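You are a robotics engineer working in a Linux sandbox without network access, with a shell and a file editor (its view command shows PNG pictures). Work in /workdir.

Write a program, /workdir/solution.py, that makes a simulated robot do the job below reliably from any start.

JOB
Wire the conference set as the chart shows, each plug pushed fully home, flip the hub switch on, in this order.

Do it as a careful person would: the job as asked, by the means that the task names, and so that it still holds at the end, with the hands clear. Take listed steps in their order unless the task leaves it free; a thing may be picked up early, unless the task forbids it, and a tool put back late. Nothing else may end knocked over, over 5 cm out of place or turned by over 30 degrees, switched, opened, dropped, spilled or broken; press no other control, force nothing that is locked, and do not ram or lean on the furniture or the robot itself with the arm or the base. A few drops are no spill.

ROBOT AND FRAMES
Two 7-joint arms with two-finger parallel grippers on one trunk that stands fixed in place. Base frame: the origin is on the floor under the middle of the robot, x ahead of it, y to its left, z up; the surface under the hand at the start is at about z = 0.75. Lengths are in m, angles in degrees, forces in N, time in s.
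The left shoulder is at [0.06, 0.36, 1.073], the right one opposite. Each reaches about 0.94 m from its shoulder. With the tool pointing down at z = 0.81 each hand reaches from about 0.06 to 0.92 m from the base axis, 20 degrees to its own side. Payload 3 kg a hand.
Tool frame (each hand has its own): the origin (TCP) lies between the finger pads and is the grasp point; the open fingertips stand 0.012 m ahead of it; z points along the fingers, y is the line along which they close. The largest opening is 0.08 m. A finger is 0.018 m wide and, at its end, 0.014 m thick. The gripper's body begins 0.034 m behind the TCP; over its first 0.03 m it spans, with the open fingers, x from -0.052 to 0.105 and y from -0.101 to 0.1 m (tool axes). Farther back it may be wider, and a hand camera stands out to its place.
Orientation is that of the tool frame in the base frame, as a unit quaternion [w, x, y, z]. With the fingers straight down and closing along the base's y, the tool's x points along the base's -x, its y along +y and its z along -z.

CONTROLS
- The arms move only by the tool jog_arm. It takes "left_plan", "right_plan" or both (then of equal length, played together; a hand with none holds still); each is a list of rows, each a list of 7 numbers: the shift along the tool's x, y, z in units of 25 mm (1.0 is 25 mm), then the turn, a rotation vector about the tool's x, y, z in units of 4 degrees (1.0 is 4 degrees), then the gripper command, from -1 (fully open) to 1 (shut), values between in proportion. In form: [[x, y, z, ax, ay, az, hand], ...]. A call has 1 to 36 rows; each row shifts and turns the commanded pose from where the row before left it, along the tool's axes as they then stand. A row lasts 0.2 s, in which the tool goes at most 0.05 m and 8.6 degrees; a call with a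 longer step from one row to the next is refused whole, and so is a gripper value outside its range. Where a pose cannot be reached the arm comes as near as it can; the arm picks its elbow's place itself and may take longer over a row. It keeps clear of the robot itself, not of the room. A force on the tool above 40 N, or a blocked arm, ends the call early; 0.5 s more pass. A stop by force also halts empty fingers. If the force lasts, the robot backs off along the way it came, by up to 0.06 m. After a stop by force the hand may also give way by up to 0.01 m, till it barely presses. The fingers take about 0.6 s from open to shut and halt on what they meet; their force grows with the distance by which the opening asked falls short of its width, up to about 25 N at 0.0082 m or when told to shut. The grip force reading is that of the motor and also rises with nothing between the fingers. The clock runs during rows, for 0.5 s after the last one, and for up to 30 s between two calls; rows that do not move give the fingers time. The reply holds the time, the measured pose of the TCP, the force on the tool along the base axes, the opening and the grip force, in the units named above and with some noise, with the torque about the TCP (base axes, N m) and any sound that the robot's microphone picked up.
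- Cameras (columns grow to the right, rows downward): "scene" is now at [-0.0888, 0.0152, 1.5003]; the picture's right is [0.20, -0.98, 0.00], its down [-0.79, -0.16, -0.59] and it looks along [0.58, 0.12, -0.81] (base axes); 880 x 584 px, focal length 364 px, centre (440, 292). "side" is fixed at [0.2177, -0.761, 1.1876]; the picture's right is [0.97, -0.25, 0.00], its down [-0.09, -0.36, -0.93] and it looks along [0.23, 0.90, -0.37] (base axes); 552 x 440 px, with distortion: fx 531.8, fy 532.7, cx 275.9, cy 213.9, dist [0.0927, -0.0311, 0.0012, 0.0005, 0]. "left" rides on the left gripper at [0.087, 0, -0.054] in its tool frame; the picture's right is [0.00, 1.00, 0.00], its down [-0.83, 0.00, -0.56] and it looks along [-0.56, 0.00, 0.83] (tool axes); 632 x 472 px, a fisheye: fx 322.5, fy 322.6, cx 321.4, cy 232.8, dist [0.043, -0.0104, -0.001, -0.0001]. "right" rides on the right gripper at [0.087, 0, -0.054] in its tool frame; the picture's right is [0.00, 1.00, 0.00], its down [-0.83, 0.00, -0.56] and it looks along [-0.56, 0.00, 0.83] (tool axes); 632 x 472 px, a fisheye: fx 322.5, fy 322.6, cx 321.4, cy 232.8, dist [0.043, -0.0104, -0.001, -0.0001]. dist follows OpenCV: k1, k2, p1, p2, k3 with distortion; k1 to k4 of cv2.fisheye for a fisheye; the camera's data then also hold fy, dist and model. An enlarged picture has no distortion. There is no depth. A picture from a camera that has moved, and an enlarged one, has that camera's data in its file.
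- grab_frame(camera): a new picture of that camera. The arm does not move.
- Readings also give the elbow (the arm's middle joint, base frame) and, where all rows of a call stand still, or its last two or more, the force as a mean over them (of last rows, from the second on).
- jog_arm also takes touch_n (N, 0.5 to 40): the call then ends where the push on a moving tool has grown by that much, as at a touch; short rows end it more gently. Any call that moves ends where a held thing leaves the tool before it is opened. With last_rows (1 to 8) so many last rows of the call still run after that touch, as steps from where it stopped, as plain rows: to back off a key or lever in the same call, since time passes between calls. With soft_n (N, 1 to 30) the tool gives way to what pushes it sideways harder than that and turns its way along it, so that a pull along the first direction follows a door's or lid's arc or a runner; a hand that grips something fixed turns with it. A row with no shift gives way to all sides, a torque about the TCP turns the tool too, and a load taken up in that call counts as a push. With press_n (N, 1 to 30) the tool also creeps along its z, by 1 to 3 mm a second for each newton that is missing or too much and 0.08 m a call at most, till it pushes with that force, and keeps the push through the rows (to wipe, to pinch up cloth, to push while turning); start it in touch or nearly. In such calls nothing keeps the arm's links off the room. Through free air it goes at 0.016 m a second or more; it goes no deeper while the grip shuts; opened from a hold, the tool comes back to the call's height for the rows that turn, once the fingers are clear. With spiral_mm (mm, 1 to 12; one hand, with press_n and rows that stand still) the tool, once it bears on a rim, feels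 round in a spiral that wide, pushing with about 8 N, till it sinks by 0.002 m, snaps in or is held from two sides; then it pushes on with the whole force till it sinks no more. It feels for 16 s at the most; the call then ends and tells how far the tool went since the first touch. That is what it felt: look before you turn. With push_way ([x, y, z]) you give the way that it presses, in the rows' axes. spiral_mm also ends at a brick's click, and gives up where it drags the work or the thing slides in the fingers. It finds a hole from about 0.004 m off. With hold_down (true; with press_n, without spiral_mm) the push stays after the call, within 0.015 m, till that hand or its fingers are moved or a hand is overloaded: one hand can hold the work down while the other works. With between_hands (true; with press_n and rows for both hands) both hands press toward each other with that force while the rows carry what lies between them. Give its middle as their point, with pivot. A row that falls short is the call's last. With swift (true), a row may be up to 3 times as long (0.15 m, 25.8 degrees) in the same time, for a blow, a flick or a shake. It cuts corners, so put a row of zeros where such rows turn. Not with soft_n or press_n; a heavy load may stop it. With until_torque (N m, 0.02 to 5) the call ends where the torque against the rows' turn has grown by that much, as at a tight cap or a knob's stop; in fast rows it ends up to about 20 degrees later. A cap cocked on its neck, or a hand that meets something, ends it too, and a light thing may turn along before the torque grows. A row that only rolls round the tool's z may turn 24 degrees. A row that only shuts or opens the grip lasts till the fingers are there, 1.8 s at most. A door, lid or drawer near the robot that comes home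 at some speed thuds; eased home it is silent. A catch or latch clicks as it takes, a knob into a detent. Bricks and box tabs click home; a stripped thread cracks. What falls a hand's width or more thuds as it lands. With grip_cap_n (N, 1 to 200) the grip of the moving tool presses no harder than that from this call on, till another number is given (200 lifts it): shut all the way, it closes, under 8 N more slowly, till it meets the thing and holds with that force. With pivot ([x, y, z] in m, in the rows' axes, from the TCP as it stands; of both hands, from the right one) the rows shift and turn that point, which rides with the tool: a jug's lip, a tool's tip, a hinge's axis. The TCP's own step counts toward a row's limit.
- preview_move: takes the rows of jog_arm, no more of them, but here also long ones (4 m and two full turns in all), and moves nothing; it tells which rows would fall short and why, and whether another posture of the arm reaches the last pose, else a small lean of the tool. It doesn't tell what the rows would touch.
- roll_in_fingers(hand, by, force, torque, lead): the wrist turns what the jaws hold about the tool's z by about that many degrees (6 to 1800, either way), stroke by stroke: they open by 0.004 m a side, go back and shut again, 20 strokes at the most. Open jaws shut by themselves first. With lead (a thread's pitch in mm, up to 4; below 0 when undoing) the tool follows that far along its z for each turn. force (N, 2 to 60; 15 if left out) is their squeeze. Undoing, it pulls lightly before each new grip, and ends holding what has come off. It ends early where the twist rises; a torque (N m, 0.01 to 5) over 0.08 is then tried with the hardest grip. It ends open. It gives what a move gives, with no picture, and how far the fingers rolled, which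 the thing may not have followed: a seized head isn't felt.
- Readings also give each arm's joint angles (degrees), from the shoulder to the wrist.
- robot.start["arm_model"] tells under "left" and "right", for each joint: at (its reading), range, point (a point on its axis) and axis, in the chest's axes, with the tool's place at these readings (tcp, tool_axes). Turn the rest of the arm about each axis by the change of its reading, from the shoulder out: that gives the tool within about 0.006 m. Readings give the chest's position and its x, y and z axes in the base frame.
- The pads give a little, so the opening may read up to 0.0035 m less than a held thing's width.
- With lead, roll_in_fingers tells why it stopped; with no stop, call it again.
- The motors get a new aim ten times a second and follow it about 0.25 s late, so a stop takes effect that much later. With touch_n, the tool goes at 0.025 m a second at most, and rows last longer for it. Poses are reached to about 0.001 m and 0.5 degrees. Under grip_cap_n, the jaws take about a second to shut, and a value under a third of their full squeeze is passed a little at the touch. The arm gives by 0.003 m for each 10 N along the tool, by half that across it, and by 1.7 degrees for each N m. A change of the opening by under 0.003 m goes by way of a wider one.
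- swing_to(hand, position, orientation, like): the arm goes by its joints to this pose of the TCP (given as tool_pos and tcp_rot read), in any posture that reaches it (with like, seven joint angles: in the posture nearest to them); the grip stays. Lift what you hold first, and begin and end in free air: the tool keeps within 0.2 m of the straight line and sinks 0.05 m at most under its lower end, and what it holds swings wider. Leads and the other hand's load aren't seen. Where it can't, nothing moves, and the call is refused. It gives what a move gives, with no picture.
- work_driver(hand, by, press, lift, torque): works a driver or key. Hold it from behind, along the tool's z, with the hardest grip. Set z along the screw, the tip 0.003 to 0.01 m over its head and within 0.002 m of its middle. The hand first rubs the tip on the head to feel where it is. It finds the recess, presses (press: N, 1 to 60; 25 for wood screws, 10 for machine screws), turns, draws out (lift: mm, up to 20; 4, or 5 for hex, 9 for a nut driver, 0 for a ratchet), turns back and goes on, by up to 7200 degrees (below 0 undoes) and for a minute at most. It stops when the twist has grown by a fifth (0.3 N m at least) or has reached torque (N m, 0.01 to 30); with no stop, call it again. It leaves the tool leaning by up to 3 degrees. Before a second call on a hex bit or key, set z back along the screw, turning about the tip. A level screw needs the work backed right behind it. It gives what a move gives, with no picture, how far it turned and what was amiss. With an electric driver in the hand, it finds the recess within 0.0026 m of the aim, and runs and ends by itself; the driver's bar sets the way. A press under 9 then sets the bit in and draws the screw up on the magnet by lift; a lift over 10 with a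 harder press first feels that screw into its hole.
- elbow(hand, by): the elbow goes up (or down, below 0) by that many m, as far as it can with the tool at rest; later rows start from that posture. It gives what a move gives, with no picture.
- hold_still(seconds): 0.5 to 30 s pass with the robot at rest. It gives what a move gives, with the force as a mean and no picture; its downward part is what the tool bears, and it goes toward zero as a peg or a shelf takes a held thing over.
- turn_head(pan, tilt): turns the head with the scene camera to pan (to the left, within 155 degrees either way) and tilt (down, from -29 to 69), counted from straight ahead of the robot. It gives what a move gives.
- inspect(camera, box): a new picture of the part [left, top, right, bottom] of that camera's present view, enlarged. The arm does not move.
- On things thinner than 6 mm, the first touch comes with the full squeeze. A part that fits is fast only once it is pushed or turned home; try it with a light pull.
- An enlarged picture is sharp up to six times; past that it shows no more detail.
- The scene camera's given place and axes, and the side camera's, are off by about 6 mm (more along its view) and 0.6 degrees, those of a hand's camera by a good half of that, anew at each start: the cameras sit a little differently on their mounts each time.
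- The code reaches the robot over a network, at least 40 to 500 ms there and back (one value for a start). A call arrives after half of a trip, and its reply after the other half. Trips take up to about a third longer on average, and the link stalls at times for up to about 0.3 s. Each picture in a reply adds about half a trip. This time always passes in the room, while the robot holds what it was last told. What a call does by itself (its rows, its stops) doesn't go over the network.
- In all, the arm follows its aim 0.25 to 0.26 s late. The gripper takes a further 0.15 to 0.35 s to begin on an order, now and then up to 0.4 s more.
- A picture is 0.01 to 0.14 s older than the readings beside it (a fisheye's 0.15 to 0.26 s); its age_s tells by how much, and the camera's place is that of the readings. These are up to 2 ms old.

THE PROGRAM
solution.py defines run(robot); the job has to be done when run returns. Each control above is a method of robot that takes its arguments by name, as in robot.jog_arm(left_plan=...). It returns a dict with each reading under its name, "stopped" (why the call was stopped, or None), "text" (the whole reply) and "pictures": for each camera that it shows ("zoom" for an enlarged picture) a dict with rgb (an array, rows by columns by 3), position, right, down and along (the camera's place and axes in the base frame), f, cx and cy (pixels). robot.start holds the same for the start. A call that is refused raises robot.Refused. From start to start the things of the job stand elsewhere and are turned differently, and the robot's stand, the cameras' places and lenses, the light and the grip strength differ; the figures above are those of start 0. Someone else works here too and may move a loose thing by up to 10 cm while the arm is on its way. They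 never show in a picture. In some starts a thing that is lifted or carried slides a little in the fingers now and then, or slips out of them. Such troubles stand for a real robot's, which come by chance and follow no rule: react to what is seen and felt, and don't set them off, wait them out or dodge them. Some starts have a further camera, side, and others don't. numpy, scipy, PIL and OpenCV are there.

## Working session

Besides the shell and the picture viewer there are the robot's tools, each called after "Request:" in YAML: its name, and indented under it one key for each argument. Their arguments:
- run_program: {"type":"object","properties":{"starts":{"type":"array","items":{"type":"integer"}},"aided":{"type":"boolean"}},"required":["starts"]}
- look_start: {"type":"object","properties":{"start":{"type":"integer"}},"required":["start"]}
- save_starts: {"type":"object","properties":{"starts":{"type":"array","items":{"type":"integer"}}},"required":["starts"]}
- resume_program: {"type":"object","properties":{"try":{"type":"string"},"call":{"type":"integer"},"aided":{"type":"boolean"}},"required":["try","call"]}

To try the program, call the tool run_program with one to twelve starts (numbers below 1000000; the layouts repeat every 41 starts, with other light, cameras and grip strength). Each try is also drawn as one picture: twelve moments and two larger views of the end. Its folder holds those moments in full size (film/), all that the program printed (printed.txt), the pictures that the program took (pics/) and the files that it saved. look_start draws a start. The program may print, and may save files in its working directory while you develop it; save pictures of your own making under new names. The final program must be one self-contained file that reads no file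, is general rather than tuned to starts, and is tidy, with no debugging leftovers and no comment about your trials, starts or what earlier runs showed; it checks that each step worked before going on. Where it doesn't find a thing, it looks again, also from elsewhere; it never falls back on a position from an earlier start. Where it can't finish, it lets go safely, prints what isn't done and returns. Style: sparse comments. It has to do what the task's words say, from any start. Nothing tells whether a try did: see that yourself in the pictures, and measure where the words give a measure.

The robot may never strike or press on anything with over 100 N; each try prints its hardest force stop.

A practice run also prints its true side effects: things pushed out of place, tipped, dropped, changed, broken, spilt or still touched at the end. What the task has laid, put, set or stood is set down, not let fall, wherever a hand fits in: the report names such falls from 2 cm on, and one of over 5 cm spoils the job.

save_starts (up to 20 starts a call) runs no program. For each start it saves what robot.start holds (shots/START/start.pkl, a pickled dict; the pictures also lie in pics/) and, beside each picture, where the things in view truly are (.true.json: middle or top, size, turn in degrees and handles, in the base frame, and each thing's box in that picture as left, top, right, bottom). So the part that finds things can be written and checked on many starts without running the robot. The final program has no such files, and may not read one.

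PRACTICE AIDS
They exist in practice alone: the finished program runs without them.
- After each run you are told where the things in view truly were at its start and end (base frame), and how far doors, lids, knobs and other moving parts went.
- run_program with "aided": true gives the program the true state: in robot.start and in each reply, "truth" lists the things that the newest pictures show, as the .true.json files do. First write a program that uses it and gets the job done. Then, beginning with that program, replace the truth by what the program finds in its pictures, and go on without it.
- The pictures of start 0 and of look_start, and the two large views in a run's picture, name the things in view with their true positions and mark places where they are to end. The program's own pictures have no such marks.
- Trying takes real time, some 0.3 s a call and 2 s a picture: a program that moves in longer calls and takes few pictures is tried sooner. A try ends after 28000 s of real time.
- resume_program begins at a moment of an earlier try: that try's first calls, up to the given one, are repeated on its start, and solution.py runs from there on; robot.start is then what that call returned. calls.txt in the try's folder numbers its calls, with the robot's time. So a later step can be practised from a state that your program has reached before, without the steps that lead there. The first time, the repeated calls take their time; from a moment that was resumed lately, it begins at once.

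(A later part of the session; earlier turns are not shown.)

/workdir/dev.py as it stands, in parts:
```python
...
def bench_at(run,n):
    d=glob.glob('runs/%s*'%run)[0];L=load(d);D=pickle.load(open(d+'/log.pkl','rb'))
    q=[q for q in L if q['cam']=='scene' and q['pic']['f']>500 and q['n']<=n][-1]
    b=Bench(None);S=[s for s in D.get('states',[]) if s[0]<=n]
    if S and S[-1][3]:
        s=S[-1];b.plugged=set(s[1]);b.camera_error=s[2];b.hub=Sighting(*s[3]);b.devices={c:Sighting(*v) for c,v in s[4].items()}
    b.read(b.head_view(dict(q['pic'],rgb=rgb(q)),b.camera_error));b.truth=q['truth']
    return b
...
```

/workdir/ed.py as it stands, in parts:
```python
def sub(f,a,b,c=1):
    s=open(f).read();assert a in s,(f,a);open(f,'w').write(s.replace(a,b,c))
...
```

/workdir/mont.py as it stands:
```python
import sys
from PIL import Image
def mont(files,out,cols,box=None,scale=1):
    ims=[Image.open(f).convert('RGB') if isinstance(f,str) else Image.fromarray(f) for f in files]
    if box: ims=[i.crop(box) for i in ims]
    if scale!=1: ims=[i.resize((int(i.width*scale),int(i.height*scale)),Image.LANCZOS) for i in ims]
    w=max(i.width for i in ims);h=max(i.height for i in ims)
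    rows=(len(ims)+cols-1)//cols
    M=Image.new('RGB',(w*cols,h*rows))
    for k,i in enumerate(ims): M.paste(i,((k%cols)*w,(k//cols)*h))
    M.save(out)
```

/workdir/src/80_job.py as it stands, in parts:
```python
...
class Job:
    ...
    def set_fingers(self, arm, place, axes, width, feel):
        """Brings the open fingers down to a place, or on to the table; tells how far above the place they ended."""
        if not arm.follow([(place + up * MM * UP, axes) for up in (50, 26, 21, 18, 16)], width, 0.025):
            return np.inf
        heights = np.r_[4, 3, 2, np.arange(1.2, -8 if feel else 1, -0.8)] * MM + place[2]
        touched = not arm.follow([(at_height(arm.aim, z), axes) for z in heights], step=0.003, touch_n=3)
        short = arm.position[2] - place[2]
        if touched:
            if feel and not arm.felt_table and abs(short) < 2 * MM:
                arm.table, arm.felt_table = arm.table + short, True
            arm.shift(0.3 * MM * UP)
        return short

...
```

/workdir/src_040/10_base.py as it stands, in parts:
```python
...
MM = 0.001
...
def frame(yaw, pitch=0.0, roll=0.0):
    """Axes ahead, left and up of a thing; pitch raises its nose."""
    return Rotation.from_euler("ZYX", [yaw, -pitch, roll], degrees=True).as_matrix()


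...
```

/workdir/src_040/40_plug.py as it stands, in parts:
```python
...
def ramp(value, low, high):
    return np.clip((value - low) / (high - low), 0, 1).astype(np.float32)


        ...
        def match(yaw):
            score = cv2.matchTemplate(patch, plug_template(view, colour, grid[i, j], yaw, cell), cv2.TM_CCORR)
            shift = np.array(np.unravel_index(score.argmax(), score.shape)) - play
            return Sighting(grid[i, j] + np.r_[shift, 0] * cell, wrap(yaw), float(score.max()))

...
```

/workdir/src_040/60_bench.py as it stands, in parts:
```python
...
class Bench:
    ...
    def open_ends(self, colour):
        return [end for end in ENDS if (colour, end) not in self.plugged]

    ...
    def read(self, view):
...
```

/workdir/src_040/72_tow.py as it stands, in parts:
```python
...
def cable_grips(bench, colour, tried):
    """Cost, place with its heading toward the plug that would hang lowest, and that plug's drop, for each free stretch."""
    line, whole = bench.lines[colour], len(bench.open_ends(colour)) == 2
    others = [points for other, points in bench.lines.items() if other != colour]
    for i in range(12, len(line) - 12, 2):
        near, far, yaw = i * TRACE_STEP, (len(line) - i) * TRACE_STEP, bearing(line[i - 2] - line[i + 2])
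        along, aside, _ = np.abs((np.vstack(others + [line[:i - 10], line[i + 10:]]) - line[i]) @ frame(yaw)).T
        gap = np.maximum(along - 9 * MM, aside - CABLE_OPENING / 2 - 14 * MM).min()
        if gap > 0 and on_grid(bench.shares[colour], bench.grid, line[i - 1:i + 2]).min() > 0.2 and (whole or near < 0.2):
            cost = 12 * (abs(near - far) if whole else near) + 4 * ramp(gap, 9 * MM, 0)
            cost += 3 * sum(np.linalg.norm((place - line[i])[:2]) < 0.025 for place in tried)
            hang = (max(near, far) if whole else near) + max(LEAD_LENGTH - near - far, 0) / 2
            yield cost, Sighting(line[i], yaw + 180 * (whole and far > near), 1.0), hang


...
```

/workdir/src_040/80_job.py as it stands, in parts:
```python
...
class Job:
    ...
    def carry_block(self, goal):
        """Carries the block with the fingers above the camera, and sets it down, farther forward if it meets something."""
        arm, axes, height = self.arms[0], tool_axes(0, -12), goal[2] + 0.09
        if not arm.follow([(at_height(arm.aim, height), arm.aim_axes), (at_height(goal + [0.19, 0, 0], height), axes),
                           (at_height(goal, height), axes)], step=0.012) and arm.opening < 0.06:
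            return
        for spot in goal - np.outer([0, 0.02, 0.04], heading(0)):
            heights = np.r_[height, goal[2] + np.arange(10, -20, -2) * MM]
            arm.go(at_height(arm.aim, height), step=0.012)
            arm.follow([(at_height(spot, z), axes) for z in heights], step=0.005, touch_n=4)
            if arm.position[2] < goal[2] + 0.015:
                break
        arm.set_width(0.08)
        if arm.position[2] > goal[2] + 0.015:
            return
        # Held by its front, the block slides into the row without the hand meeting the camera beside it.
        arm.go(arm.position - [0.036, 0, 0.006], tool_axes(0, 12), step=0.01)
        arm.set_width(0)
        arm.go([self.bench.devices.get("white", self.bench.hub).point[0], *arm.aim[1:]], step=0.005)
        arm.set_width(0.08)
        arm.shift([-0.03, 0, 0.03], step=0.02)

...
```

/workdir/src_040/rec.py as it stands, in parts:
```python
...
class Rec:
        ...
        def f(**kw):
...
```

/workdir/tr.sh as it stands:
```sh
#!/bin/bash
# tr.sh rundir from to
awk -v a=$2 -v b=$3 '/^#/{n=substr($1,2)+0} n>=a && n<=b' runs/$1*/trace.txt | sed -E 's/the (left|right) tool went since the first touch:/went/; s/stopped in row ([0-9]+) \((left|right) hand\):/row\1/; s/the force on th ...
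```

Request:
run_program:
  starts: [164,171,176,177,179,165,167,168,169,172]

```text
start 164: the program ran to its end; ended at 603 s after 249 calls; force stops 1, the hardest at 40 N; side effects: none; picture: runs/041_start164/film.png
truly, at the start (base frame, m): black lead middle [0.341, 0.447, 0.752]; black plug middle [0.475, 0.407, 0.756], turned -121.0 degrees; black plug middle [0.438, 0.345, 0.756], turned -121.0 degrees; white lead middle [0.318, 0.041, 0.752]; white plug middle [0.44, 0.12, 0.755], turned -71.0 degrees; white plug middle [0.458, 0.026, 0.755], turned -82.0 degrees; red lead middle [0.39, 0.137, 0.753]; red plug middle [0.529, 0.139, 0.756], turned -99.0 degrees; red plug middle [0.517, 0.068, 0.756], turned -103.0 degrees; blue lead middle [0.372, 0.284, 0.752]; blue plug middle [0.509, 0.321, 0.756], turned -90.0 degrees; blue plug middle [0.509, 0.248, 0.756], turned -90.0 degrees; green lead middle [0.328, -0.248, 0.752]; green plug middle [0.436, -0.156, 0.756], turned -64.0 degrees; green plug middle [0.467, -0.221, 0.756], turned -64.0 degrees; hub switch middle [0.614, 0.053, 0.814], slid to 0.0 (shut 0.0, open 0.012)
truly, at the end (base frame, m): black lead middle [0.465, 0.346, 0.763]; black plug middle [0.579, 0.504, 0.781], turned -89.0 degrees; black plug middle [0.573, 0.185, 0.782], turned -93.0 degrees; white lead middle [0.455, 0.29, 0.765]; white plug middle [0.578, 0.418, 0.782], turned -92.0 degrees; white plug middle [0.571, 0.147, 0.782], turned -93.0 degrees; red lead middle [0.444, 0.197, 0.762]; red plug middle [0.581, 0.29, 0.782], turned -89.0 degrees; red plug middle [0.571, 0.109, 0.782], turned -93.0 degrees; blue lead middle [0.441, 0.003, 0.764]; blue plug middle [0.57, 0.071, 0.782], turned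 -93.0 degrees; blue plug middle [0.581, -0.077, 0.782], turned -92.0 degrees; green lead middle [0.447, -0.084, 0.763]; green plug middle [0.567, 0.034, 0.782], turned -93.0 degrees; green plug middle [0.58, -0.2, 0.782], turned -89.0 degrees; hub switch middle [0.617, 0.041, 0.814], slid to 0.012 (shut 0.0, open 0.012)
truly, parts that move: hub switch slides from 0 (shut) to 12 (open) mm: 0 at the start, 0 to 12 on the way, 12 at the end
18:red in | 35:red in | [STOP 63 carry_block he force on the tool passed its limit at 40 N] fetch_block 74:bla in | 91:bla in | 106:whi Rin | 123:whi in | 139:gre in | 155:gre Rin | 181:pull-blu 193:blu in | 209:blu in | bla47/0.4 whi87/0.1 red89/0.3 bla39/0.2 whi86/0.0 red88/0.1 blu87/0.1 gre82/0.1 blu87/0.2 gre82/-0.3 All ten plugs are home and the hub is switched on.
clock 602.3 calls 249

start 171: the program ran to its end; ended at 938 s after 413 calls; force stops 1, the hardest at 40 N; side effects: none; picture: runs/041_start171/film.png
truly, at the start (base frame, m): black lead middle [0.304, 0.274, 0.752]; black plug middle [0.427, 0.342, 0.756], turned -76.0 degrees; black plug middle [0.444, 0.272, 0.756], turned -76.0 degrees; white lead middle [0.383, -0.13, 0.753]; white plug middle [0.52, -0.14, 0.755], turned -108.0 degrees; white plug middle [0.501, -0.209, 0.755], turned -109.0 degrees; red lead middle [0.371, -0.028, 0.754]; red plug middle [0.51, 0.01, 0.756], turned -91.0 degrees; red plug middle [0.506, -0.06, 0.756], turned -88.0 degrees; blue lead middle [0.335, 0.077, 0.753]; blue plug middle [0.442, 0.173, 0.756], turned -63.0 degrees; blue plug middle [0.47, 0.107, 0.756], turned -65.0 degrees; green lead middle [0.338, -0.267, 0.752]; green plug middle [0.476, -0.299, 0.756], turned -118.0 degrees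; green plug middle [0.442, -0.363, 0.756], turned -118.0 degrees; hub switch middle [0.613, -0.032, 0.814], slid to 0.0 (shut 0.0, open 0.012)
truly, at the end (base frame, m): black lead middle [0.458, 0.254, 0.764]; black plug middle [0.579, 0.409, 0.782], turned -90.0 degrees; black plug middle [0.561, 0.096, 0.782], turned -89.0 degrees; white lead middle [0.447, 0.191, 0.765]; white plug middle [0.577, 0.31, 0.782], turned -85.0 degrees; white plug middle [0.562, 0.058, 0.782], turned -89.0 degrees; red lead middle [0.443, 0.096, 0.763]; red plug middle [0.581, 0.201, 0.782], turned -89.0 degrees; red plug middle [0.566, 0.02, 0.782], turned -88.0 degrees; blue lead middle [0.44, -0.105, 0.764]; blue plug middle [0.567, -0.018, 0.782], turned -88.0 degrees; blue plug middle [0.58, -0.172, 0.782], turned -88.0 degrees; green lead middle [0.44, -0.173, 0.763]; green plug middle [0.568, -0.056, 0.782], turned -88.0 degrees; green plug middle [0.568, -0.289, 0.782], turned -91.0 degrees; hub switch middle [0.617, -0.045, 0.814], slid to 0.012 (shut 0.0, open 0.012)
truly, parts that move: hub switch slides from 0 (shut) to 12 (open) mm: 0 at the start, 0 to 12 on the way, 12 at the end
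18:red in | 33:red in | [STOP 55 carry_block  limit at 40 ] fetch_block 66:bla in | 82:bla in | 93:pull-whi-FAIL 110:pull-whi 120:whi~relay lay_down 136:whi in | 151:whi in | 167:gre in | 183:gre in | 206:pull-blu 213:blu- 220:blu- 238:pull-blu 245:blu- 251:blu- 268:pull-blu 275:blu- 282:blu- 301:pull-blu bla51/0.1 whi85/0.4 red90/0.1 bla45/-0.1 whi85/0.4 red89/0.2 gre84/0.0 gre84/0.2 REFUSED 325 swing_to it found no way there; nothing moved
REFUSED 326 swing_to it found no way there; nothing moved
REFUSED 327 swing_to it found no way there; nothing moved
340:pull-blu 351:blu in | 367:blu Rin | bla51/0.0 whi85/0.2 red90/0.3 bla46/0.1 whi84/0.4 red89/0.2 blu88/0.3 gre84/0.1 blu88/0.2 gre84/0.1 All ten plugs are home and the hub is switched on.
clock 937.8 calls 410

start 176: the program ran to its end; ended at 591 s after 281 calls; force stops 1, the hardest at 40 N; side effects: none; picture: runs/041_start176/film.png
truly, at the start (base frame, m): black lead middle [0.332, 0.188, 0.753]; black plug middle [0.455, 0.251, 0.756], turned -77.0 degrees; black plug middle [0.473, 0.182, 0.756], turned -84.0 degrees; white lead middle [0.33, -0.055, 0.753]; white plug middle [0.462, 0.0, 0.755], turned -85.0 degrees; white plug middle [0.466, -0.081, 0.755], turned -80.0 degrees; red lead middle [0.384, -0.024, 0.752]; red plug middle [0.503, 0.04, 0.756], turned -87.0 degrees; red plug middle [0.53, -0.027, 0.756], turned -79.0 degrees; blue lead middle [0.369, 0.185, 0.754]; blue plug middle [0.507, 0.218, 0.756], turned -91.0 degrees; blue plug middle [0.504, 0.146, 0.756], turned -92.0 degrees; green lead middle [0.332, -0.185, 0.752]; green plug middle [0.468, -0.224, 0.756], turned -121.0 degrees; green plug middle [0.431, -0.286, 0.756], turned -121.0 degrees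; hub switch middle [0.617, -0.042, 0.814], slid to 0.0 (shut 0.0, open 0.012)
truly, at the end (base frame, m): black lead middle [0.47, 0.249, 0.767]; black plug middle [0.578, 0.087, 0.781], turned 91.0 degrees; black plug middle [0.579, 0.411, 0.782], turned 90.0 degrees; white lead middle [0.454, 0.176, 0.766]; white plug middle [0.575, 0.309, 0.783], turned -82.0 degrees; white plug middle [0.578, 0.049, 0.782], turned -90.0 degrees; red lead middle [0.448, 0.096, 0.762]; red plug middle [0.581, 0.173, 0.782], turned -89.0 degrees; red plug middle [0.581, 0.011, 0.782], turned -90.0 degrees; blue lead middle [0.447, -0.096, 0.763]; blue plug middle [0.581, -0.027, 0.782], turned -90.0 degrees; blue plug middle [0.581, -0.175, 0.782], turned -91.0 degrees; green lead middle [0.453, -0.19, 0.764]; green plug middle [0.581, -0.064, 0.782], turned -92.0 degrees; green plug middle [0.576, -0.314, 0.782], turned -87.0 degrees; hub switch middle [0.63, -0.054, 0.814], slid to 0.012 (shut 0.0, open 0.012)
truly, parts that move: hub switch slides from 0 (shut) to 12 (open) mm: 0 at the start, 0 to 12 on the way, 12 at the end
19:red in | 35:red in | 58:pull-blu 69:blu in | 85:blu in | [STOP 114 carry_block he force on the tool passed its limit at 40 N] fetch_block 132:pull-bla 143:bla in | 159:bla Rin | 183:pull-whi 195:whi in | 211:whi in | 226:gre in | 241:gre in | bla57/0.1 whi83/0.6 red89/0.3 bla49/0.8 whi78/0.2 red90/0.2 blu90/0.4 gre83/0.3 blu89/0.4 gre82/0.3 All ten plugs are home and the hub is switched on.
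clock 591.4 calls 281

start 177: the program ran to its end; ended at 592 s after 300 calls; force stops 1, the hardest at 40 N; side effects: none; picture: runs/041_start177/film.png
truly, at the start (base frame, m): black lead middle [0.38, 0.292, 0.752]; black plug middle [0.515, 0.326, 0.756], turned -91.0 degrees; black plug middle [0.514, 0.254, 0.756], turned -91.0 degrees; white lead middle [0.307, -0.086, 0.753]; white plug middle [0.439, -0.075, 0.755], turned -101.0 degrees; white plug middle [0.439, -0.151, 0.755], turned -110.0 degrees; red lead middle [0.382, -0.073, 0.753]; red plug middle [0.513, -0.017, 0.756], turned -82.0 degrees; red plug middle [0.522, -0.088, 0.756], turned -86.0 degrees; blue lead middle [0.358, 0.114, 0.752]; blue plug middle [0.47, 0.201, 0.756], turned -67.0 degrees; blue plug middle [0.498, 0.135, 0.756], turned -67.0 degrees; green lead middle [0.364, -0.287, 0.752]; green plug middle [0.504, -0.267, 0.756], turned -97.0 degrees; green plug middle [0.496, -0.339, 0.756], turned -97.0 degrees; hub switch middle [0.626, -0.034, 0.814], slid to 0.0 (shut 0.0, open 0.012)
truly, at the end (base frame, m): black lead middle [0.465, 0.248, 0.763]; black plug middle [0.579, 0.404, 0.781], turned -89.0 degrees; black plug middle [0.579, 0.098, 0.781], turned -92.0 degrees; white lead middle [0.485, 0.187, 0.767]; white plug middle [0.579, 0.059, 0.782], turned -91.0 degrees; white plug middle [0.578, 0.308, 0.782], turned -89.0 degrees; red lead middle [0.446, 0.079, 0.762]; red plug middle [0.575, 0.18, 0.782], turned -74.0 degrees; red plug middle [0.581, 0.021, 0.782], turned -90.0 degrees; blue lead middle [0.445, -0.078, 0.764]; blue plug middle [0.581, -0.017, 0.782], turned -90.0 degrees; blue plug middle [0.578, -0.158,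 0.782], turned -96.0 degrees; green lead middle [0.455, -0.177, 0.763]; green plug middle [0.58, -0.054, 0.782], turned -90.0 degrees; green plug middle [0.581, -0.297, 0.782], turned -90.0 degrees; hub switch middle [0.629, -0.045, 0.814], slid to 0.012 (shut 0.0, open 0.012)
truly, parts that move: hub switch slides from 0 (shut) to 12 (open) mm: 0 at the start, 0 to 12 on the way, 12 at the end
19:red in | 35:red in | [STOP 63 carry_block he force on the tool passed its limit at 40 N] fetch_block 74:bla in | 90:bla in | 112:pull-whi 123:whi~relay lay_down 139:whi in | 154:whi~relay lay_down tilt-6 170:whi in | 185:gre in | 201:gre in | 224:pull-blu 235:blu in | 250:blu in | bla40/0.2 whi87/0.3 red82/0.2 bla34/-1.2 Rpress_home whi86/-0.0 red90/0.3 blu90/0.2 gre86/0.1 blu86/0.1 gre85/0.0 All ten plugs are home and the hub is switched on.
clock 591.6 calls 300

start 179: the program ran to its end; ended at 665 s after 301 calls; force stops 1, the hardest at 40 N; side effects: none; picture: runs/041_start179/film.png
truly, at the start (base frame, m): black lead middle [0.389, 0.35, 0.752]; black plug middle [0.527, 0.324, 0.756], turned -115.0 degrees; black plug middle [0.496, 0.259, 0.756], turned -115.0 degrees; white lead middle [0.297, -0.043, 0.752]; white plug middle [0.434, -0.063, 0.756], turned -116.0 degrees; white plug middle [0.408, -0.128, 0.755], turned -112.0 degrees; red lead middle [0.368, -0.002, 0.753]; red plug middle [0.507, 0.018, 0.756], turned -93.0 degrees; red plug middle [0.501, -0.053, 0.756], turned -98.0 degrees; blue lead middle [0.334, 0.089, 0.754]; blue plug middle [0.486, 0.136, 0.756], turned -82.0 degrees; blue plug middle [0.452, 0.067, 0.756], turned -75.0 degrees; green lead middle [0.357, -0.309, 0.752]; green plug middle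 [0.498, -0.314, 0.756], turned -107.0 degrees; green plug middle [0.477, -0.383, 0.756], turned -107.0 degrees; hub switch middle [0.614, -0.039, 0.814], slid to 0.0 (shut 0.0, open 0.012)
truly, at the end (base frame, m): black lead middle [0.443, 0.241, 0.764]; black plug middle [0.537, 0.403, 0.782], turned -90.0 degrees; black plug middle [0.574, 0.092, 0.782], turned -91.0 degrees; white lead middle [0.453, 0.183, 0.764]; white plug middle [0.579, 0.306, 0.781], turned -90.0 degrees; white plug middle [0.573, 0.054, 0.782], turned -91.0 degrees; red lead middle [0.446, 0.104, 0.764]; red plug middle [0.581, 0.2, 0.782], turned -91.0 degrees; red plug middle [0.575, 0.016, 0.782], turned -91.0 degrees; blue lead middle [0.442, -0.101, 0.764]; blue plug middle [0.574, -0.022, 0.782], turned -91.0 degrees; blue plug middle [0.579, -0.16, 0.782], turned -85.0 degrees; green lead middle [0.452, -0.183, 0.763]; green plug middle [0.573, -0.06, 0.782], turned -92.0 degrees; green plug middle [0.581, -0.307, 0.782], turned -90.0 degrees; hub switch middle [0.623, -0.051, 0.814], slid to 0.012 (shut 0.0, open 0.012)
truly, parts that move: hub switch slides from 0 (shut) to 12 (open) mm: 0 at the start, 0 to 12 on the way, 12 at the end
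18:red in | 34:red in | [STOP 62 carry_block  limit at 40 ] fetch_block 73:bla in | 89:bla in | 111:pull-whi tilt-6 117:whi- tilt-6 123:whi- 141:pull-whi 152:whi in | 167:whi in | 182:gre in | 200:gre in | 223:pull-blu 235:blu in | 251:blu in | bla50/0.2 whi83/1.7 Rpress_home red89/0.2 bla45/0.2 whi84/0.0 red89/0.3 blu89/0.5 gre83/0.1 blu86/0.1 gre85/-0.0 All ten plugs are home and the hub is switched on.
clock 665.0 calls 301

start 165: the program ran to its end; ended at 586 s after 255 calls; force stops 0; side effects: none; picture: runs/041_start165/film.png
truly, at the start (base frame, m): black lead middle [0.358, 0.415, 0.752]; black plug middle [0.493, 0.451, 0.756], turned -90.0 degrees; black plug middle [0.493, 0.379, 0.756], turned -90.0 degrees; white lead middle [0.362, -0.149, 0.753]; white plug middle [0.454, -0.046, 0.755], turned -59.0 degrees; white plug middle [0.496, -0.107, 0.755], turned -58.0 degrees; red lead middle [0.391, -0.065, 0.752]; red plug middle [0.504, 0.021, 0.756], turned -67.0 degrees; red plug middle [0.531, -0.045, 0.756], turned -67.0 degrees; blue lead middle [0.33, 0.125, 0.752]; blue plug middle [0.419, 0.236, 0.756], turned -53.0 degrees; blue plug middle [0.462, 0.178, 0.756], turned -53.0 degrees; green lead middle [0.295, -0.194, 0.753]; green plug middle [0.435, -0.211, 0.757], turned -111.0 degrees; green plug middle [0.408, -0.279, 0.756], turned -112.0 degrees; hub switch middle [0.62, 0.003, 0.814], slid to 0.0 (shut 0.0, open 0.012)
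truly, at the end (base frame, m): black lead middle [0.46, 0.282, 0.764]; black plug middle [0.573, 0.451, 0.782], turned -72.0 degrees; black plug middle [0.571, 0.132, 0.782], turned -89.0 degrees; white lead middle [0.452, 0.228, 0.764]; white plug middle [0.576, 0.347, 0.782], turned -92.0 degrees; white plug middle [0.572, 0.094, 0.782], turned -89.0 degrees; red lead middle [0.445, 0.121, 0.761]; red plug middle [0.577, 0.227, 0.782], turned -80.0 degrees; red plug middle [0.575, 0.056, 0.782], turned -89.0 degrees; blue lead middle [0.443, -0.038, 0.764]; blue plug middle [0.575, 0.019, 0.782], turned -90.0 degrees; blue plug middle [0.582, -0.104, 0.782], turned -90.0 degrees; green lead middle [0.451, -0.14, 0.763]; green plug middle [0.576, -0.019, 0.782], turned -89.0 degrees; green plug middle [0.58, -0.26, 0.782], turned -92.0 degrees; hub switch middle [0.624, -0.009, 0.814], slid to 0.012 (shut 0.0, open 0.012)
truly, parts that move: hub switch slides from 0 (shut) to 12 (open) mm: 0 at the start, 0 to 12 on the way, 12 at the end
19:red in | 36:red in | 52:bla in | 67:bla in | 90:pull-whi 101:whi in | 116:whi in | 132:gre in | 148:gre~relay lay_down 166:gre in | 189:pull-blu 200:blu in | 215:blu in | bla45/0.0 whi87/0.4 red84/0.1 bla49/0.1 whi81/-0.0 red90/0.1 blu89/0.1 gre85/0.0 blu90/0.1 gre84/0.0 All ten plugs are home and the hub is switched on.
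clock 585.5 calls 255

start 167: the program ran to its end; ended at 414 s after 217 calls; force stops 0; side effects: none; picture: runs/041_start167/film.png
truly, at the start (base frame, m): black lead middle [0.351, 0.347, 0.752]; black plug middle [0.486, 0.31, 0.756], turned -120.0 degrees; black plug middle [0.45, 0.248, 0.756], turned -120.0 degrees; white lead middle [0.369, -0.249, 0.752]; white plug middle [0.473, -0.156, 0.755], turned -63.0 degrees; white plug middle [0.505, -0.221, 0.755], turned -63.0 degrees; red lead middle [0.4, 0.003, 0.752]; red plug middle [0.541, 0.024, 0.756], turned -96.0 degrees; red plug middle [0.533, -0.048, 0.756], turned -96.0 degrees; blue lead middle [0.363, 0.157, 0.752]; blue plug middle [0.503, 0.176, 0.756], turned -97.0 degrees; blue plug middle [0.494, 0.105, 0.756], turned -97.0 degrees; green lead middle [0.381, -0.384, 0.752]; green plug middle [0.482, -0.284, 0.756], turned -60.0 degrees; green plug middle [0.518, -0.347, 0.756], turned -60.0 degrees; hub switch middle [0.629, -0.041, 0.814], slid to 0.0 (shut 0.0, open 0.012)
truly, at the end (base frame, m): black lead middle [0.46, 0.23, 0.765]; black plug middle [0.574, 0.386, 0.782], turned -79.0 degrees; black plug middle [0.579, 0.089, 0.782], turned -90.0 degrees; white lead middle [0.455, 0.174, 0.766]; white plug middle [0.579, 0.297, 0.782], turned -90.0 degrees; white plug middle [0.579, 0.051, 0.782], turned -90.0 degrees; red lead middle [0.449, 0.103, 0.763]; red plug middle [0.58, 0.2, 0.782], turned -92.0 degrees; red plug middle [0.581, 0.013, 0.782], turned -90.0 degrees; blue lead middle [0.447, -0.102, 0.764]; blue plug middle [0.581, -0.025, 0.782], turned -90.0 degrees; blue plug middle [0.581, -0.167, 0.782], turned -91.0 degrees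; green lead middle [0.452, -0.179, 0.763]; green plug middle [0.581, -0.063, 0.782], turned -90.0 degrees; green plug middle [0.577, -0.297, 0.782], turned -88.0 degrees; hub switch middle [0.63, -0.053, 0.814], slid to 0.012 (shut 0.0, open 0.012)
truly, parts that move: hub switch slides from 0 (shut) to 12 (open) mm: 0 at the start, 0 to 12 on the way, 12 at the end
19:red in | 34:red in | 49:bla in | 64:bla in | 80:whi in | 96:whi in | 112:gre in | 127:gre in | 149:pull-blu 161:blu in | 177:blu in | bla44/-0.2 whi87/0.1 red89/0.3 bla44/0.1 whi81/0.1 red90/0.3 blu89/0.0 gre84/0.2 blu87/0.5 gre83/0.1 All ten plugs are home and the hub is switched on.
clock 413.9 calls 217

start 168: the program ran to its end; ended at 505 s after 232 calls; force stops 0; side effects: none; picture: runs/041_start168/film.png
truly, at the start (base frame, m): black lead middle [0.324, 0.32, 0.752]; black plug middle [0.441, 0.396, 0.756], turned -72.0 degrees; black plug middle [0.464, 0.328, 0.756], turned -72.0 degrees; white lead middle [0.37, -0.131, 0.752]; white plug middle [0.507, -0.085, 0.755], turned -85.0 degrees; white plug middle [0.501, -0.155, 0.755], turned -88.0 degrees; red lead middle [0.345, -0.03, 0.752]; red plug middle [0.473, 0.027, 0.756], turned -78.0 degrees; red plug middle [0.486, -0.04, 0.756], turned -82.0 degrees; blue lead middle [0.382, 0.172, 0.752]; blue plug middle [0.514, 0.224, 0.756], turned -83.0 degrees; blue plug middle [0.522, 0.152, 0.756], turned -83.0 degrees; green lead middle [0.299, -0.299, 0.752]; green plug middle [0.437, -0.272, 0.756], turned -94.0 degrees; green plug middle [0.433, -0.344, 0.756], turned -94.0 degrees; hub switch middle [0.613, -0.033, 0.814], slid to 0.0 (shut 0.0, open 0.012)
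truly, at the end (base frame, m): black lead middle [0.462, 0.261, 0.763]; black plug middle [0.579, 0.422, 0.781], turned -92.0 degrees; black plug middle [0.563, 0.097, 0.782], turned -90.0 degrees; white lead middle [0.446, 0.183, 0.765]; white plug middle [0.579, 0.298, 0.782], turned -90.0 degrees; white plug middle [0.563, 0.059, 0.782], turned -90.0 degrees; red lead middle [0.441, 0.103, 0.762]; red plug middle [0.58, 0.198, 0.782], turned -87.0 degrees; red plug middle [0.566, 0.021, 0.782], turned -90.0 degrees; blue lead middle [0.438, -0.094, 0.765]; blue plug middle [0.566, -0.017, 0.782], turned -90.0 degrees; blue plug middle [0.58, -0.167, 0.782], turned -87.0 degrees; green lead middle [0.445, -0.172, 0.763]; green plug middle [0.565, -0.055, 0.782], turned -89.0 degrees; green plug middle [0.578, -0.29, 0.782], turned -93.0 degrees; hub switch middle [0.614, -0.045, 0.814], slid to 0.012 (shut 0.0, open 0.012)
truly, parts that move: hub switch slides from 0 (shut) to 12 (open) mm: 0 at the start, 0 to 12 on the way, 12 at the end
19:red in | 34:red in | 49:bla in | 64:bla in | 80:whi in | 97:whi in | 114:gre in | 130:gre in | 154:pull-blu 165:blu in | 181:blu in | bla39/1.6 Rpress_home whi85/-0.0 red88/0.5 bla36/0.3 whi77/0.2 red89/0.3 blu89/0.4 gre83/0.3 blu86/0.4 gre81/0.1 All ten plugs are home and the hub is switched on.
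clock 504.6 calls 232

start 169: the program ran to its end; ended at 541 s after 242 calls; force stops 0; side effects: none; picture: runs/041_start169/film.png
truly, at the start (base frame, m): black lead middle [0.3, 0.285, 0.752]; black plug middle [0.417, 0.363, 0.756], turned -71.0 degrees; black plug middle [0.44, 0.295, 0.756], turned -71.0 degrees; white lead middle [0.322, -0.115, 0.752]; white plug middle [0.456, -0.077, 0.755], turned -89.0 degrees; white plug middle [0.457, -0.149, 0.755], turned -89.0 degrees; red lead middle [0.385, 0.01, 0.752]; red plug middle [0.524, 0.036, 0.756], turned -93.0 degrees; red plug middle [0.519, -0.036, 0.756], turned -90.0 degrees; blue lead middle [0.346, 0.029, 0.754]; blue plug middle [0.437, 0.138, 0.756], turned -58.0 degrees; blue plug middle [0.478, 0.078, 0.756], turned -60.0 degrees; green lead middle [0.383, -0.362, 0.752]; green plug middle [0.48, -0.258, 0.756], turned -58.0 degrees; green plug middle [0.518, -0.319, 0.756], turned -58.0 degrees; hub switch middle [0.617, -0.048, 0.814], slid to 0.0 (shut 0.0, open 0.012)
truly, at the end (base frame, m): black lead middle [0.462, 0.242, 0.764]; black plug middle [0.578, 0.399, 0.782], turned -91.0 degrees; black plug middle [0.566, 0.081, 0.782], turned -90.0 degrees; white lead middle [0.448, 0.166, 0.765]; white plug middle [0.578, 0.284, 0.782], turned -89.0 degrees; white plug middle [0.567, 0.043, 0.782], turned -89.0 degrees; red lead middle [0.443, 0.093, 0.762]; red plug middle [0.576, 0.192, 0.782], turned -100.0 degrees; red plug middle [0.57, 0.005, 0.782], turned -89.0 degrees; blue lead middle [0.442, -0.101, 0.765]; blue plug middle [0.57, -0.033, 0.782], turned -89.0 degrees; blue plug middle [0.581, -0.172, 0.782], turned -91.0 degrees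; green lead middle [0.447, -0.185, 0.763]; green plug middle [0.571, -0.071, 0.782], turned -89.0 degrees; green plug middle [0.58, -0.292, 0.782], turned -88.0 degrees; hub switch middle [0.619, -0.06, 0.814], slid to 0.012 (shut 0.0, open 0.012)
truly, parts that move: hub switch slides from 0 (shut) to 12 (open) mm: 0 at the start, 0 to 12 on the way, 12 at the end
19:red in | 35:red in | 51:bla in | 66:bla in | 81:whi in | 97:whi in | 114:gre in | 130:gre~relay lay_down 150:gre in | 174:pull-blu 185:blu in | 201:blu in | bla49/-0.0 whi88/0.5 red85/0.4 bla48/-0.1 whi84/-0.0 red90/0.1 blu89/0.2 gre85/0.1 blu88/0.2 gre85/0.3 All ten plugs are home and the hub is switched on.
clock 541.0 calls 242

start 172: the program ran to its end; ended at 517 s after 218 calls; force stops 0; side effects: none; picture: runs/041_start172/film.png
truly, at the start (base frame, m): black lead middle [0.345, 0.395, 0.752]; black plug middle [0.482, 0.367, 0.756], turned -116.0 degrees; black plug middle [0.449, 0.303, 0.756], turned -116.0 degrees; white lead middle [0.342, -0.085, 0.752]; white plug middle [0.479, -0.061, 0.755], turned -95.0 degrees; white plug middle [0.473, -0.133, 0.755], turned -95.0 degrees; red lead middle [0.367, 0.053, 0.752]; red plug middle [0.507, 0.079, 0.756], turned -94.0 degrees; red plug middle [0.501, 0.007, 0.756], turned -94.0 degrees; blue lead middle [0.313, 0.19, 0.752]; blue plug middle [0.454, 0.18, 0.756], turned -109.0 degrees; blue plug middle [0.431, 0.111, 0.756], turned -109.0 degrees; green lead middle [0.303, -0.321, 0.752]; green plug middle [0.422, -0.245, 0.756], turned -72.0 degrees; green plug middle [0.445, -0.313, 0.756], turned -72.0 degrees; hub switch middle [0.617, -0.033, 0.814], slid to 0.0 (shut 0.0, open 0.012)
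truly, at the end (base frame, m): black lead middle [0.467, 0.258, 0.764]; black plug middle [0.575, 0.414, 0.782], turned -97.0 degrees; black plug middle [0.577, 0.097, 0.781], turned -89.0 degrees; white lead middle [0.455, 0.185, 0.765]; white plug middle [0.578, 0.309, 0.782], turned -88.0 degrees; white plug middle [0.578, 0.059, 0.782], turned -90.0 degrees; red lead middle [0.447, 0.098, 0.762]; red plug middle [0.579, 0.19, 0.782], turned -86.0 degrees; red plug middle [0.581, 0.021, 0.782], turned -90.0 degrees; blue lead middle [0.444, -0.071, 0.764]; blue plug middle [0.581, -0.017, 0.782], turned -90.0 degrees; blue plug middle [0.575, -0.148, 0.782], turned -108.0 degrees; green lead middle [0.456, -0.18, 0.763]; green plug middle [0.58, -0.055, 0.782], turned -92.0 degrees; green plug middle [0.581, -0.307, 0.782], turned -91.0 degrees; hub switch middle [0.63, -0.045, 0.814], slid to 0.012 (shut 0.0, open 0.012)
truly, parts that move: hub switch slides from 0 (shut) to 12 (open) mm: 0 at the start, 0 to 12 on the way, 12 at the end
19:red in | 34:red in | 49:bla in | 64:bla in | 79:whi in | 94:whi in | 112:gre in | 128:gre in | 152:pull-blu 163:blu in | 178:blu in | bla45/-0.2 whi86/0.3 red86/0.1 bla47/0.4 whi83/-0.1 red90/0.1 blu89/0.2 gre83/0.5 blu82/0.4 gre83/-0.1 All ten plugs are home and the hub is switched on.
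clock 516.5 calls 218
```

```bash
cd /workdir; for s in 164 171 176 177 179; do grep carry_block runs/041_start$s/trace.txt | tail -4 | sed -E 's/ +/ /g; s/the force on the tool passed its limit at/LIMIT/' | cut -c1-125; done; ./tr.sh 041_start171 205 300 | grep ">" | cut -c1-170
```

```text
#61 140.3 l carry_block [471.1 504.4 784.5] F [0.0, -0.1, 0.0] w 0.0798 
#62 142.4 l carry_block [471.2 504.3 784.4] F [-0.3, -0.4, 1.0] w 0.0358 
#63 144.1 l carry_block [483.1 503.4 784.5] F [-1.4, 0.0, 0.3] w 0.0358 stopped in row 5 (left hand): LIMIT 40 N (the reading
#64 145.7 l carry_block [463.4 503.2 824.1] F [-0.6, 1.2, -1.1] w 0.0358 
#53 107.0 l carry_block [471.3 408.6 784.5] F [0.6, -0.1, 0.6] w 0.0799 
#54 109.1 l carry_block [471.3 408.8 784.3] F [0.5, -0.2, -0.3] w 0.036 
#55 112.8 l carry_block [535.9 407.9 783.8] F [-0.8, 0.6, -0.8] w 0.036 stopped in row 15 (left hand): LIMIT 40 N (the readin
#56 114.1 l carry_block [517.1 409. 823.1] F [0.2, -0.6, 0.6] w 0.036 
#112 233.4 l carry_block [471. 411.2 785.5] F [-0.4, 1.1, -0.6] w 0.0801 
#113 234.8 l carry_block [471. 411.1 785.5] F [0.0, 1.1, -0.2] w 0.0361 
#114 236.4 l carry_block [488.2 410.2 784.3] F [0.3, 0.0, 0.3] w 0.0361 stopped in row 6 (left hand): LIMIT 40 N (the reading
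#115 237.5 l carry_block [467.2 410.8 824.8] F [1.2, -0.4, 0.2] w 0.0361 
#61 115.0 l carry_block [475.2 404.2 783.1] F [-0.3, 0.6, -0.1] w 0.08 
#62 116.4 l carry_block [475.2 404.5 782.8] F [0.8, 0.1, -0.6] w 0.0357 
#63 117.9 l carry_block [488.8 404.2 781.8] F [-0.3, 0.3, -0.4] w 0.0357 stopped in row 5 (left hand): LIMIT 40 N (the readin
#64 119.0 l carry_block [468.4 404.9 822. ] F [-0.6, -0.6, 0.0] w 0.0357 
#60 124.0 l carry_block [470.1 402. 784.3] F [-1.3, -0.9, -0.3] w 0.08 
#61 125.5 l carry_block [470.5 402.5 784.7] F [0.3, -0.1, 0.5] w 0.0355 
#62 128.3 l carry_block [511.2 402.2 784.6] F [-0.1, 0.1, -0.4] w 0.0355 stopped in row 11 (left hand): LIMIT 40 N (the readi
#63 129.8 l carry_block [490.6 401.7 824.3] F [0.7, -0.1, 0.1] w 0.0355 
 > pull_out blue True
 > bench 210 plugged 8 empty 4 [0, 0, 0, 2, 0]
 > best_grip blue hub Grip(r [ 478. -132.] yaw 15 p0 roll 0 style (False, 0, 0) hold [-18. 0. 6.3])
 > fit_plug blue S([ 481.2 -130.5] 15.0 0.89)
 > best_grip blue hub None
 > pick_up blue hub None
 > bench 216 plugged 8 empty 4 [0, 0, 0, 2, 0]
 > best_grip blue device Grip(l [ 479. -159.] yaw 3 p20 roll 0 style (False, 20, 0) hold [-26. 0. 8.3])
 > fit_plug blue S([ 489.8 -158. ] 4.0 0.88)
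 > best_grip blue device None
 > pick_up blue device None
 > bench 224 plugged 8 empty 4 [0, 0, 0, 2, 0]
 > best_tow blue Tow(l [(262, -219, 762, -75), (292, -223, 839, -75), (332, -194, 992, -75), (510, -170, 1058, -90), (278, -170, 810, -90)])
 > fit_cable blue S([ 263.4 -218.5] 99.2 0.94)
 > pull_out blue True
 > bench 242 plugged 8 empty 4 [0, 0, 0, 2, 0]
 > best_grip blue hub Grip(r [ 488. -146.] yaw -3 p0 roll 0 style (False, 0, 0) hold [-18. 0. 6.3])
 > fit_plug blue S([ 491.7 -146. ] -3.5 0.90)
 > best_grip blue hub None
 > pick_up blue hub None
 > bench 248 plugged 8 empty 4 [0, 0, 0, 2, 0]
 > best_grip blue hub Grip(r [ 488. -146.] yaw -3 p0 roll 0 style (False, 0, 0) hold [-18. 0. 6.3])
 > fit_plug blue S([ 491.6 -145.8] -3.5 0.89)
 > best_grip blue hub None
 > pick_up blue hub None
 > bench 254 plugged 8 empty 4 [0, 0, 0, 2, 0]
 > best_tow blue Tow(l [(257, -169, 762, -98), (292, -174, 839, -98), (332, -175, 994, -98), (510, -170, 1060, -75), (284, -230, 810, -75)])
 > fit_cable blue S([ 256.8 -168.8] 262.2 0.92)
 > pull_out blue True
 > bench 272 plugged 8 empty 4 [0, 0, 0, 2, 0]
 > best_grip blue hub Grip(r [ 472. -141.] yaw 10 p0 roll 0 style (False, 0, 0) hold [-18. 0. 6.3])
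 > fit_plug blue S([ 474.8 -139.1] 10.0 0.88)
 > best_grip blue hub None
 > pick_up blue hub None
 > bench 278 plugged 8 empty 4 [0, 0, 0, 2, 0]
 > best_grip blue device Grip(l [ 474. -169.] yaw 9 p20 roll 0 style (False, 20, 0) hold [-26. 0. 8.3])
 > fit_plug blue S([ 484.3 -167.2] 9.0 0.89)
 > best_grip blue device None
 > pick_up blue device None
 > bench 286 plugged 8 empty 4 [0, 0, 0, 2, 0]
 > best_tow blue Tow(l [(283, -249, 762, -5), (292, -279, 848, -5), (332, -267, 1021, -5), (510, -230, 1090, -75), (255, -298, 810, -75)])
 > fit_cable blue S([ 283.4 -249. ] 180.7 0.99)
```

```bash
cd /workdir && cat scm.py hvm.py
```

```text
from dev import *
ims=[]
for a in sys.argv[1:]:
    r,lo,hi=a.split(':');lo=int(lo);hi=int(hi);L=load(glob.glob('runs/%s*'%r)[0])
    for n in [q['n'] for q in L if q['cam']=='scene' and q['pic']['f']>500]:
        if lo<=n<=hi:
            b=bench_at(r,n);im,px=bench_im(b,0.7);ims.append(label(im[:,30:-60],r[-3:]+':%d'%n))
mont(ims,'v/a.png',4)
from dev import *
ims=[];w=380
for a in sys.argv[1:]:
    r,lo,hi=a.split(':');lo=int(lo);hi=int(hi);L=load(glob.glob('runs/%s*'%r)[0])
    ims+=[label(cv2.resize(gam(rgb(q)),(w,int(w*rgb(q).shape[0]/rgb(q).shape[1])),interpolation=cv2.INTER_AREA),'%s:%s %s'%(r[-3:],q['n'],q['tag'])) for q in L if q['cam']!='scene' and lo<=q['n']<=hi]
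mont(ims,'v/a.png',1560//w)
```

```bash
cd /workdir && python scm.py 041_start171:205:211 041_start171:240:243 041_start171:270:273 041_start171:340:345 && cp v/a.png v/b.png && python hvm.py 041_start171:211:221 041_start171:243:246 041_start171:273:276 && python -c "
import cv2,numpy as np
a,b=cv2.imread('v/a.png'),cv2.imread('v/b.png');b=cv2.resize(b,(a.shape[1],int(b.shape[0]*a.shape[1]/b.shape[1])),interpolation=cv2.INTER_AREA);cv2.imwrite('v/a.png',np.vstack([b,a]))"
```

```text
(no output)
```

View /workdir/v/a.png

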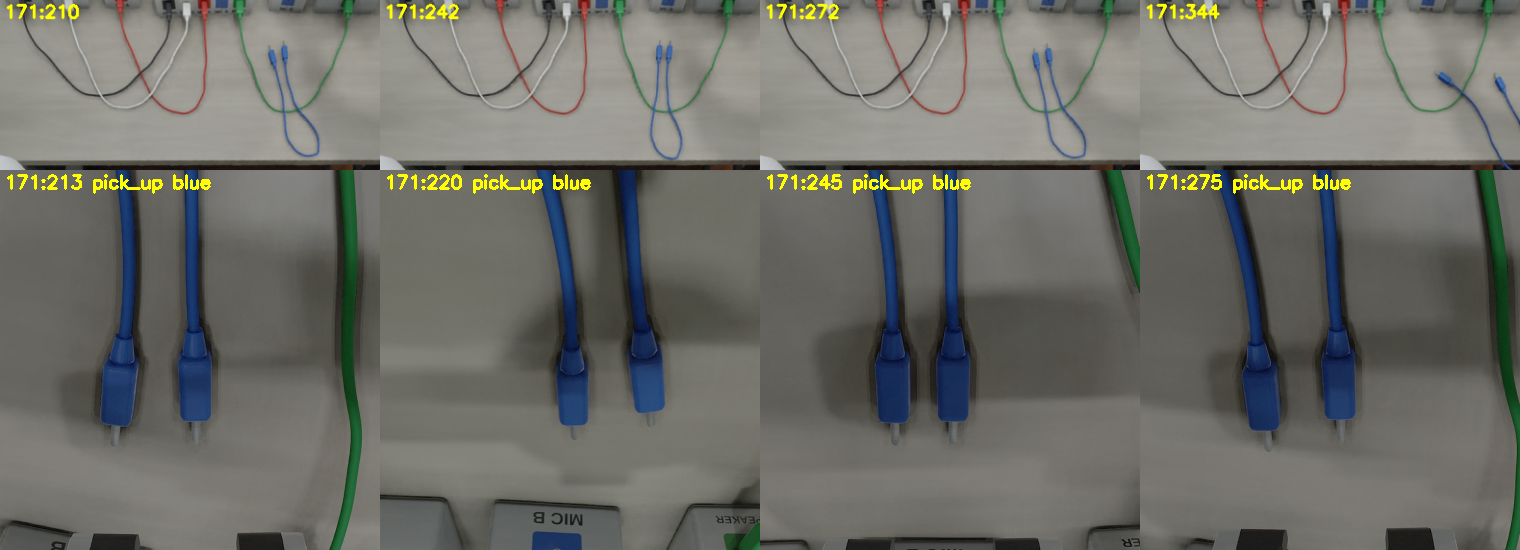

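```bash
cd /workdir && cat > t26.py <<'E'
from dev import *
import re
from multiprocessing import Pool
def one(f):
    out=[]
    L=open(f).read().split('\n');r=f.split('/')[1]
    for i,l in enumerate(L):
        m=re.match(r'\s+> best_tow (\w+) Tow\((\w) (.*)\)$',l)
        if not m: continue
        path=eval(m[3]);hang=path[3][2]-750-53
        rest=L[i+1:]
        res=next((x for x in rest if '> pull_out' in x),'')
        if 'True' not in res: continue
        j=rest.index(res);bl=next((x for x in rest[j:] if '> bench' in x),None)
        if not bl: continue
        n=int(bl.split()[2]);b=bench_at(r,n);c=m[1]
        if len(b.open_ends(c))<2: continue
        picks=''
        for x in rest[j:]:
            if '> best_tow' in x or ('> pick_up' in x and c not in x): break
            if '> pick_up' in x: picks+='-' if 'None' in x else '~' if '(True' in x else 'o'
        p=b.loose[c]
        d=np.abs((p[0].point-p[1].point)@frame(p[0].yaw))[:2]*1000 if len(p)==2 else [-1,-1]
        out.append((2*hang-510,r[:3]+r[9:],c[:3],round(d[0]),round(d[1]),picks))
    return out
fs=sorted(glob.glob('runs/03[67]*/trace.txt')+glob.glob('runs/04*/trace.txt'))
with Pool(8) as P: R=sorted(sum(P.map(one,fs),[]))
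print(' ; '.join('%d %s %d/%d %s'%(a[0],a[2],*a[3:]) for a in R))
E
timeout 550 python t26.py
```

```text
0 blu 3/61 oo ; 0 blu 1/22 -- ; 4 blu 6/20 -- ; 4 whi 12/70 o ; 4 blu 9/37 oo ; 4 whi 30/54 oo ; 4 blu 39/20 -~-oo ; 4 blu 4/73 oo ; 4 blu 6/28 -- ; 6 blu 9/34 oo ; 6 blu 15/29 -- ; 6 blu 17/28 -- ; 6 blu 14/68 oo ; 6 blu 7/65 oo ; 10 blu 4/71 oo ; 10 whi 4/88 -- ; 10 blu 10/72 oo ; 10 blu 12/68 oo ; 10 whi 96/41 -- ; 10 gre 24/71 oo ; 10 blu 9/68 oo ; 10 whi 63/56 ooo ; 10 blu 9/58 ooo ; 10 whi 138/91 ~ooo ; 10 whi 6/73 oo ; 10 blu 2/74 oo ; 10 blu 11/68 oo ; 10 blu 2/28 -- ; 10 bla 7/67 oo ; 10 whi 21/47 oo ; 10 blu 11/68 oo ; 10 whi 78/78 ~ooo ; 16 blu 23/63 oo ; 16 blu 17/59 oo ; 16 blu 23/62 oo ; 20 blu 3/19 -- ; 20 bla 3/70 oo ; 24 blu 18/63 oo ; 26 bla 2/68 oo ; 36 whi 12/68 ~~oo ; 36 blu 36/68 oo ; 40 whi 38/71 oo ; 46 blu 26/74 oo ; 50 whi 36/113 -- ; 50 blu 29/73 oo ; 50 whi 43/104 -- ; 56 whi 58/111 ~o-- ; 56 blu 41/84 oo ; 64 blu 47/72 oo ; 64 blu 51/13  ; 64 whi 18/154 ~oo ; 66 whi 64/80 o~o ; 76 blu 52/39  ; 76 blu 30/34 ~oo ; 76 blu 48/54 -- ; 80 blu 85/29 oo ; 84 blu 61/97 oo ; 86 blu 45/84 oo ; 86 blu 68/96 oo ; 90 blu 5/35 oooo ; 90 whi 85/95 oo ; 94 bla 55/115 -o-- ; 96 whi 60/113 -~ooo ; 96 whi 55/107 oo ; 100 blu 90/117 oo-- ; 100 blu 95/100 oo ; 106 whi 76/161 oo ; 110 blu 80/32 oo ; 110 blu 110/84 oo ; 110 whi 52/132 oo ; 110 bla 107/98 -o-- ; 110 blu 104/66 oo ; 116 blu 86/108 oo-- ; 120 blu 90/107 oo ; 122 blu 87/115 oo ; 124 whi 245/97 -o-- ; 150 bla 66/231 oo
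```

```bash
cd /workdir && cp src_040/80_job.py src/80_job.py && python - <<'E'
from ed import *
sub('src/80_job.py','''self.bench.hub).point[0], *arm.aim[1:]], step=0.005)''','''self.bench.hub).point[0], *arm.aim[1:]], step=0.002)''')
sub('src/80_job.py','np.arange(1.2, -8 if feel else 1, -0.8)','np.arange(1.2, -8 if feel else 1, -0.5)')
sub('src/72_tow.py','''    others = [points for other, points in bench.lines.items() if other != colour]
''','''    others = [points for other, points in bench.lines.items() if other != colour]
    # Plugs that lie too close for a finger between them would land so again if they hung level.
    plugs = [plug.point for plug in bench.loose[colour]]
    stagger = 0.075 if len(plugs) == 2 and np.linalg.norm(plugs[0] - plugs[1]) < 0.045 else 0
''')
sub('src/72_tow.py','cost = 12 * (abs(near - far) if whole else near) + 4 * ramp(gap, 9 * MM, 0)','''uneven = abs(near - far) - stagger
            cost = 12 * (max(uneven, -6 * uneven) if whole else near) + 4 * ramp(gap, 9 * MM, 0)''')
E
./build.sh dev; cat > t27.py <<'E'
from dev import *
import t2
E
sed -n 1,25p t19.py
```

```text
exec(open('t2.py').read().split("if __name__")[0])
b=bench_at(sys.argv[1],int(sys.argv[2]));c=sys.argv[3]
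print(len(b.lines[c]),b.middle)
for cost,cable,hang in sorted(cable_grips(b,c,[]),key=lambda o:o[0])[:6]:
    o=[]
    for arm,turn in product(arms,(0,180)):
        yaw=wrap(cable.yaw+turn);place=at_height(cable.point,0.762)
        o.append('%s%d st %.2f room %d'%(arm.side[0],yaw,stretch(arm,place,yaw,0),has_room(b,arm,place,yaw)))
        for k,t in tows(b,arm,c,cable,hang,yaw):
            s,j=arm.linkage.easiest_posture(from_above(t.draw+t.lay),b.wall);s0,j0=arm.linkage.easiest_posture(from_above(t.draw[:1]),b.wall);o.append('%.1f %d s%.1f/%.1f'%(k,bearing(-t.lay[0][1][:,0]),s,s0))
    print('%.1f'%cost,cable.point[:2].round(3),'%.2f'%hang,*o,j0.round(),sep=' | ')
```

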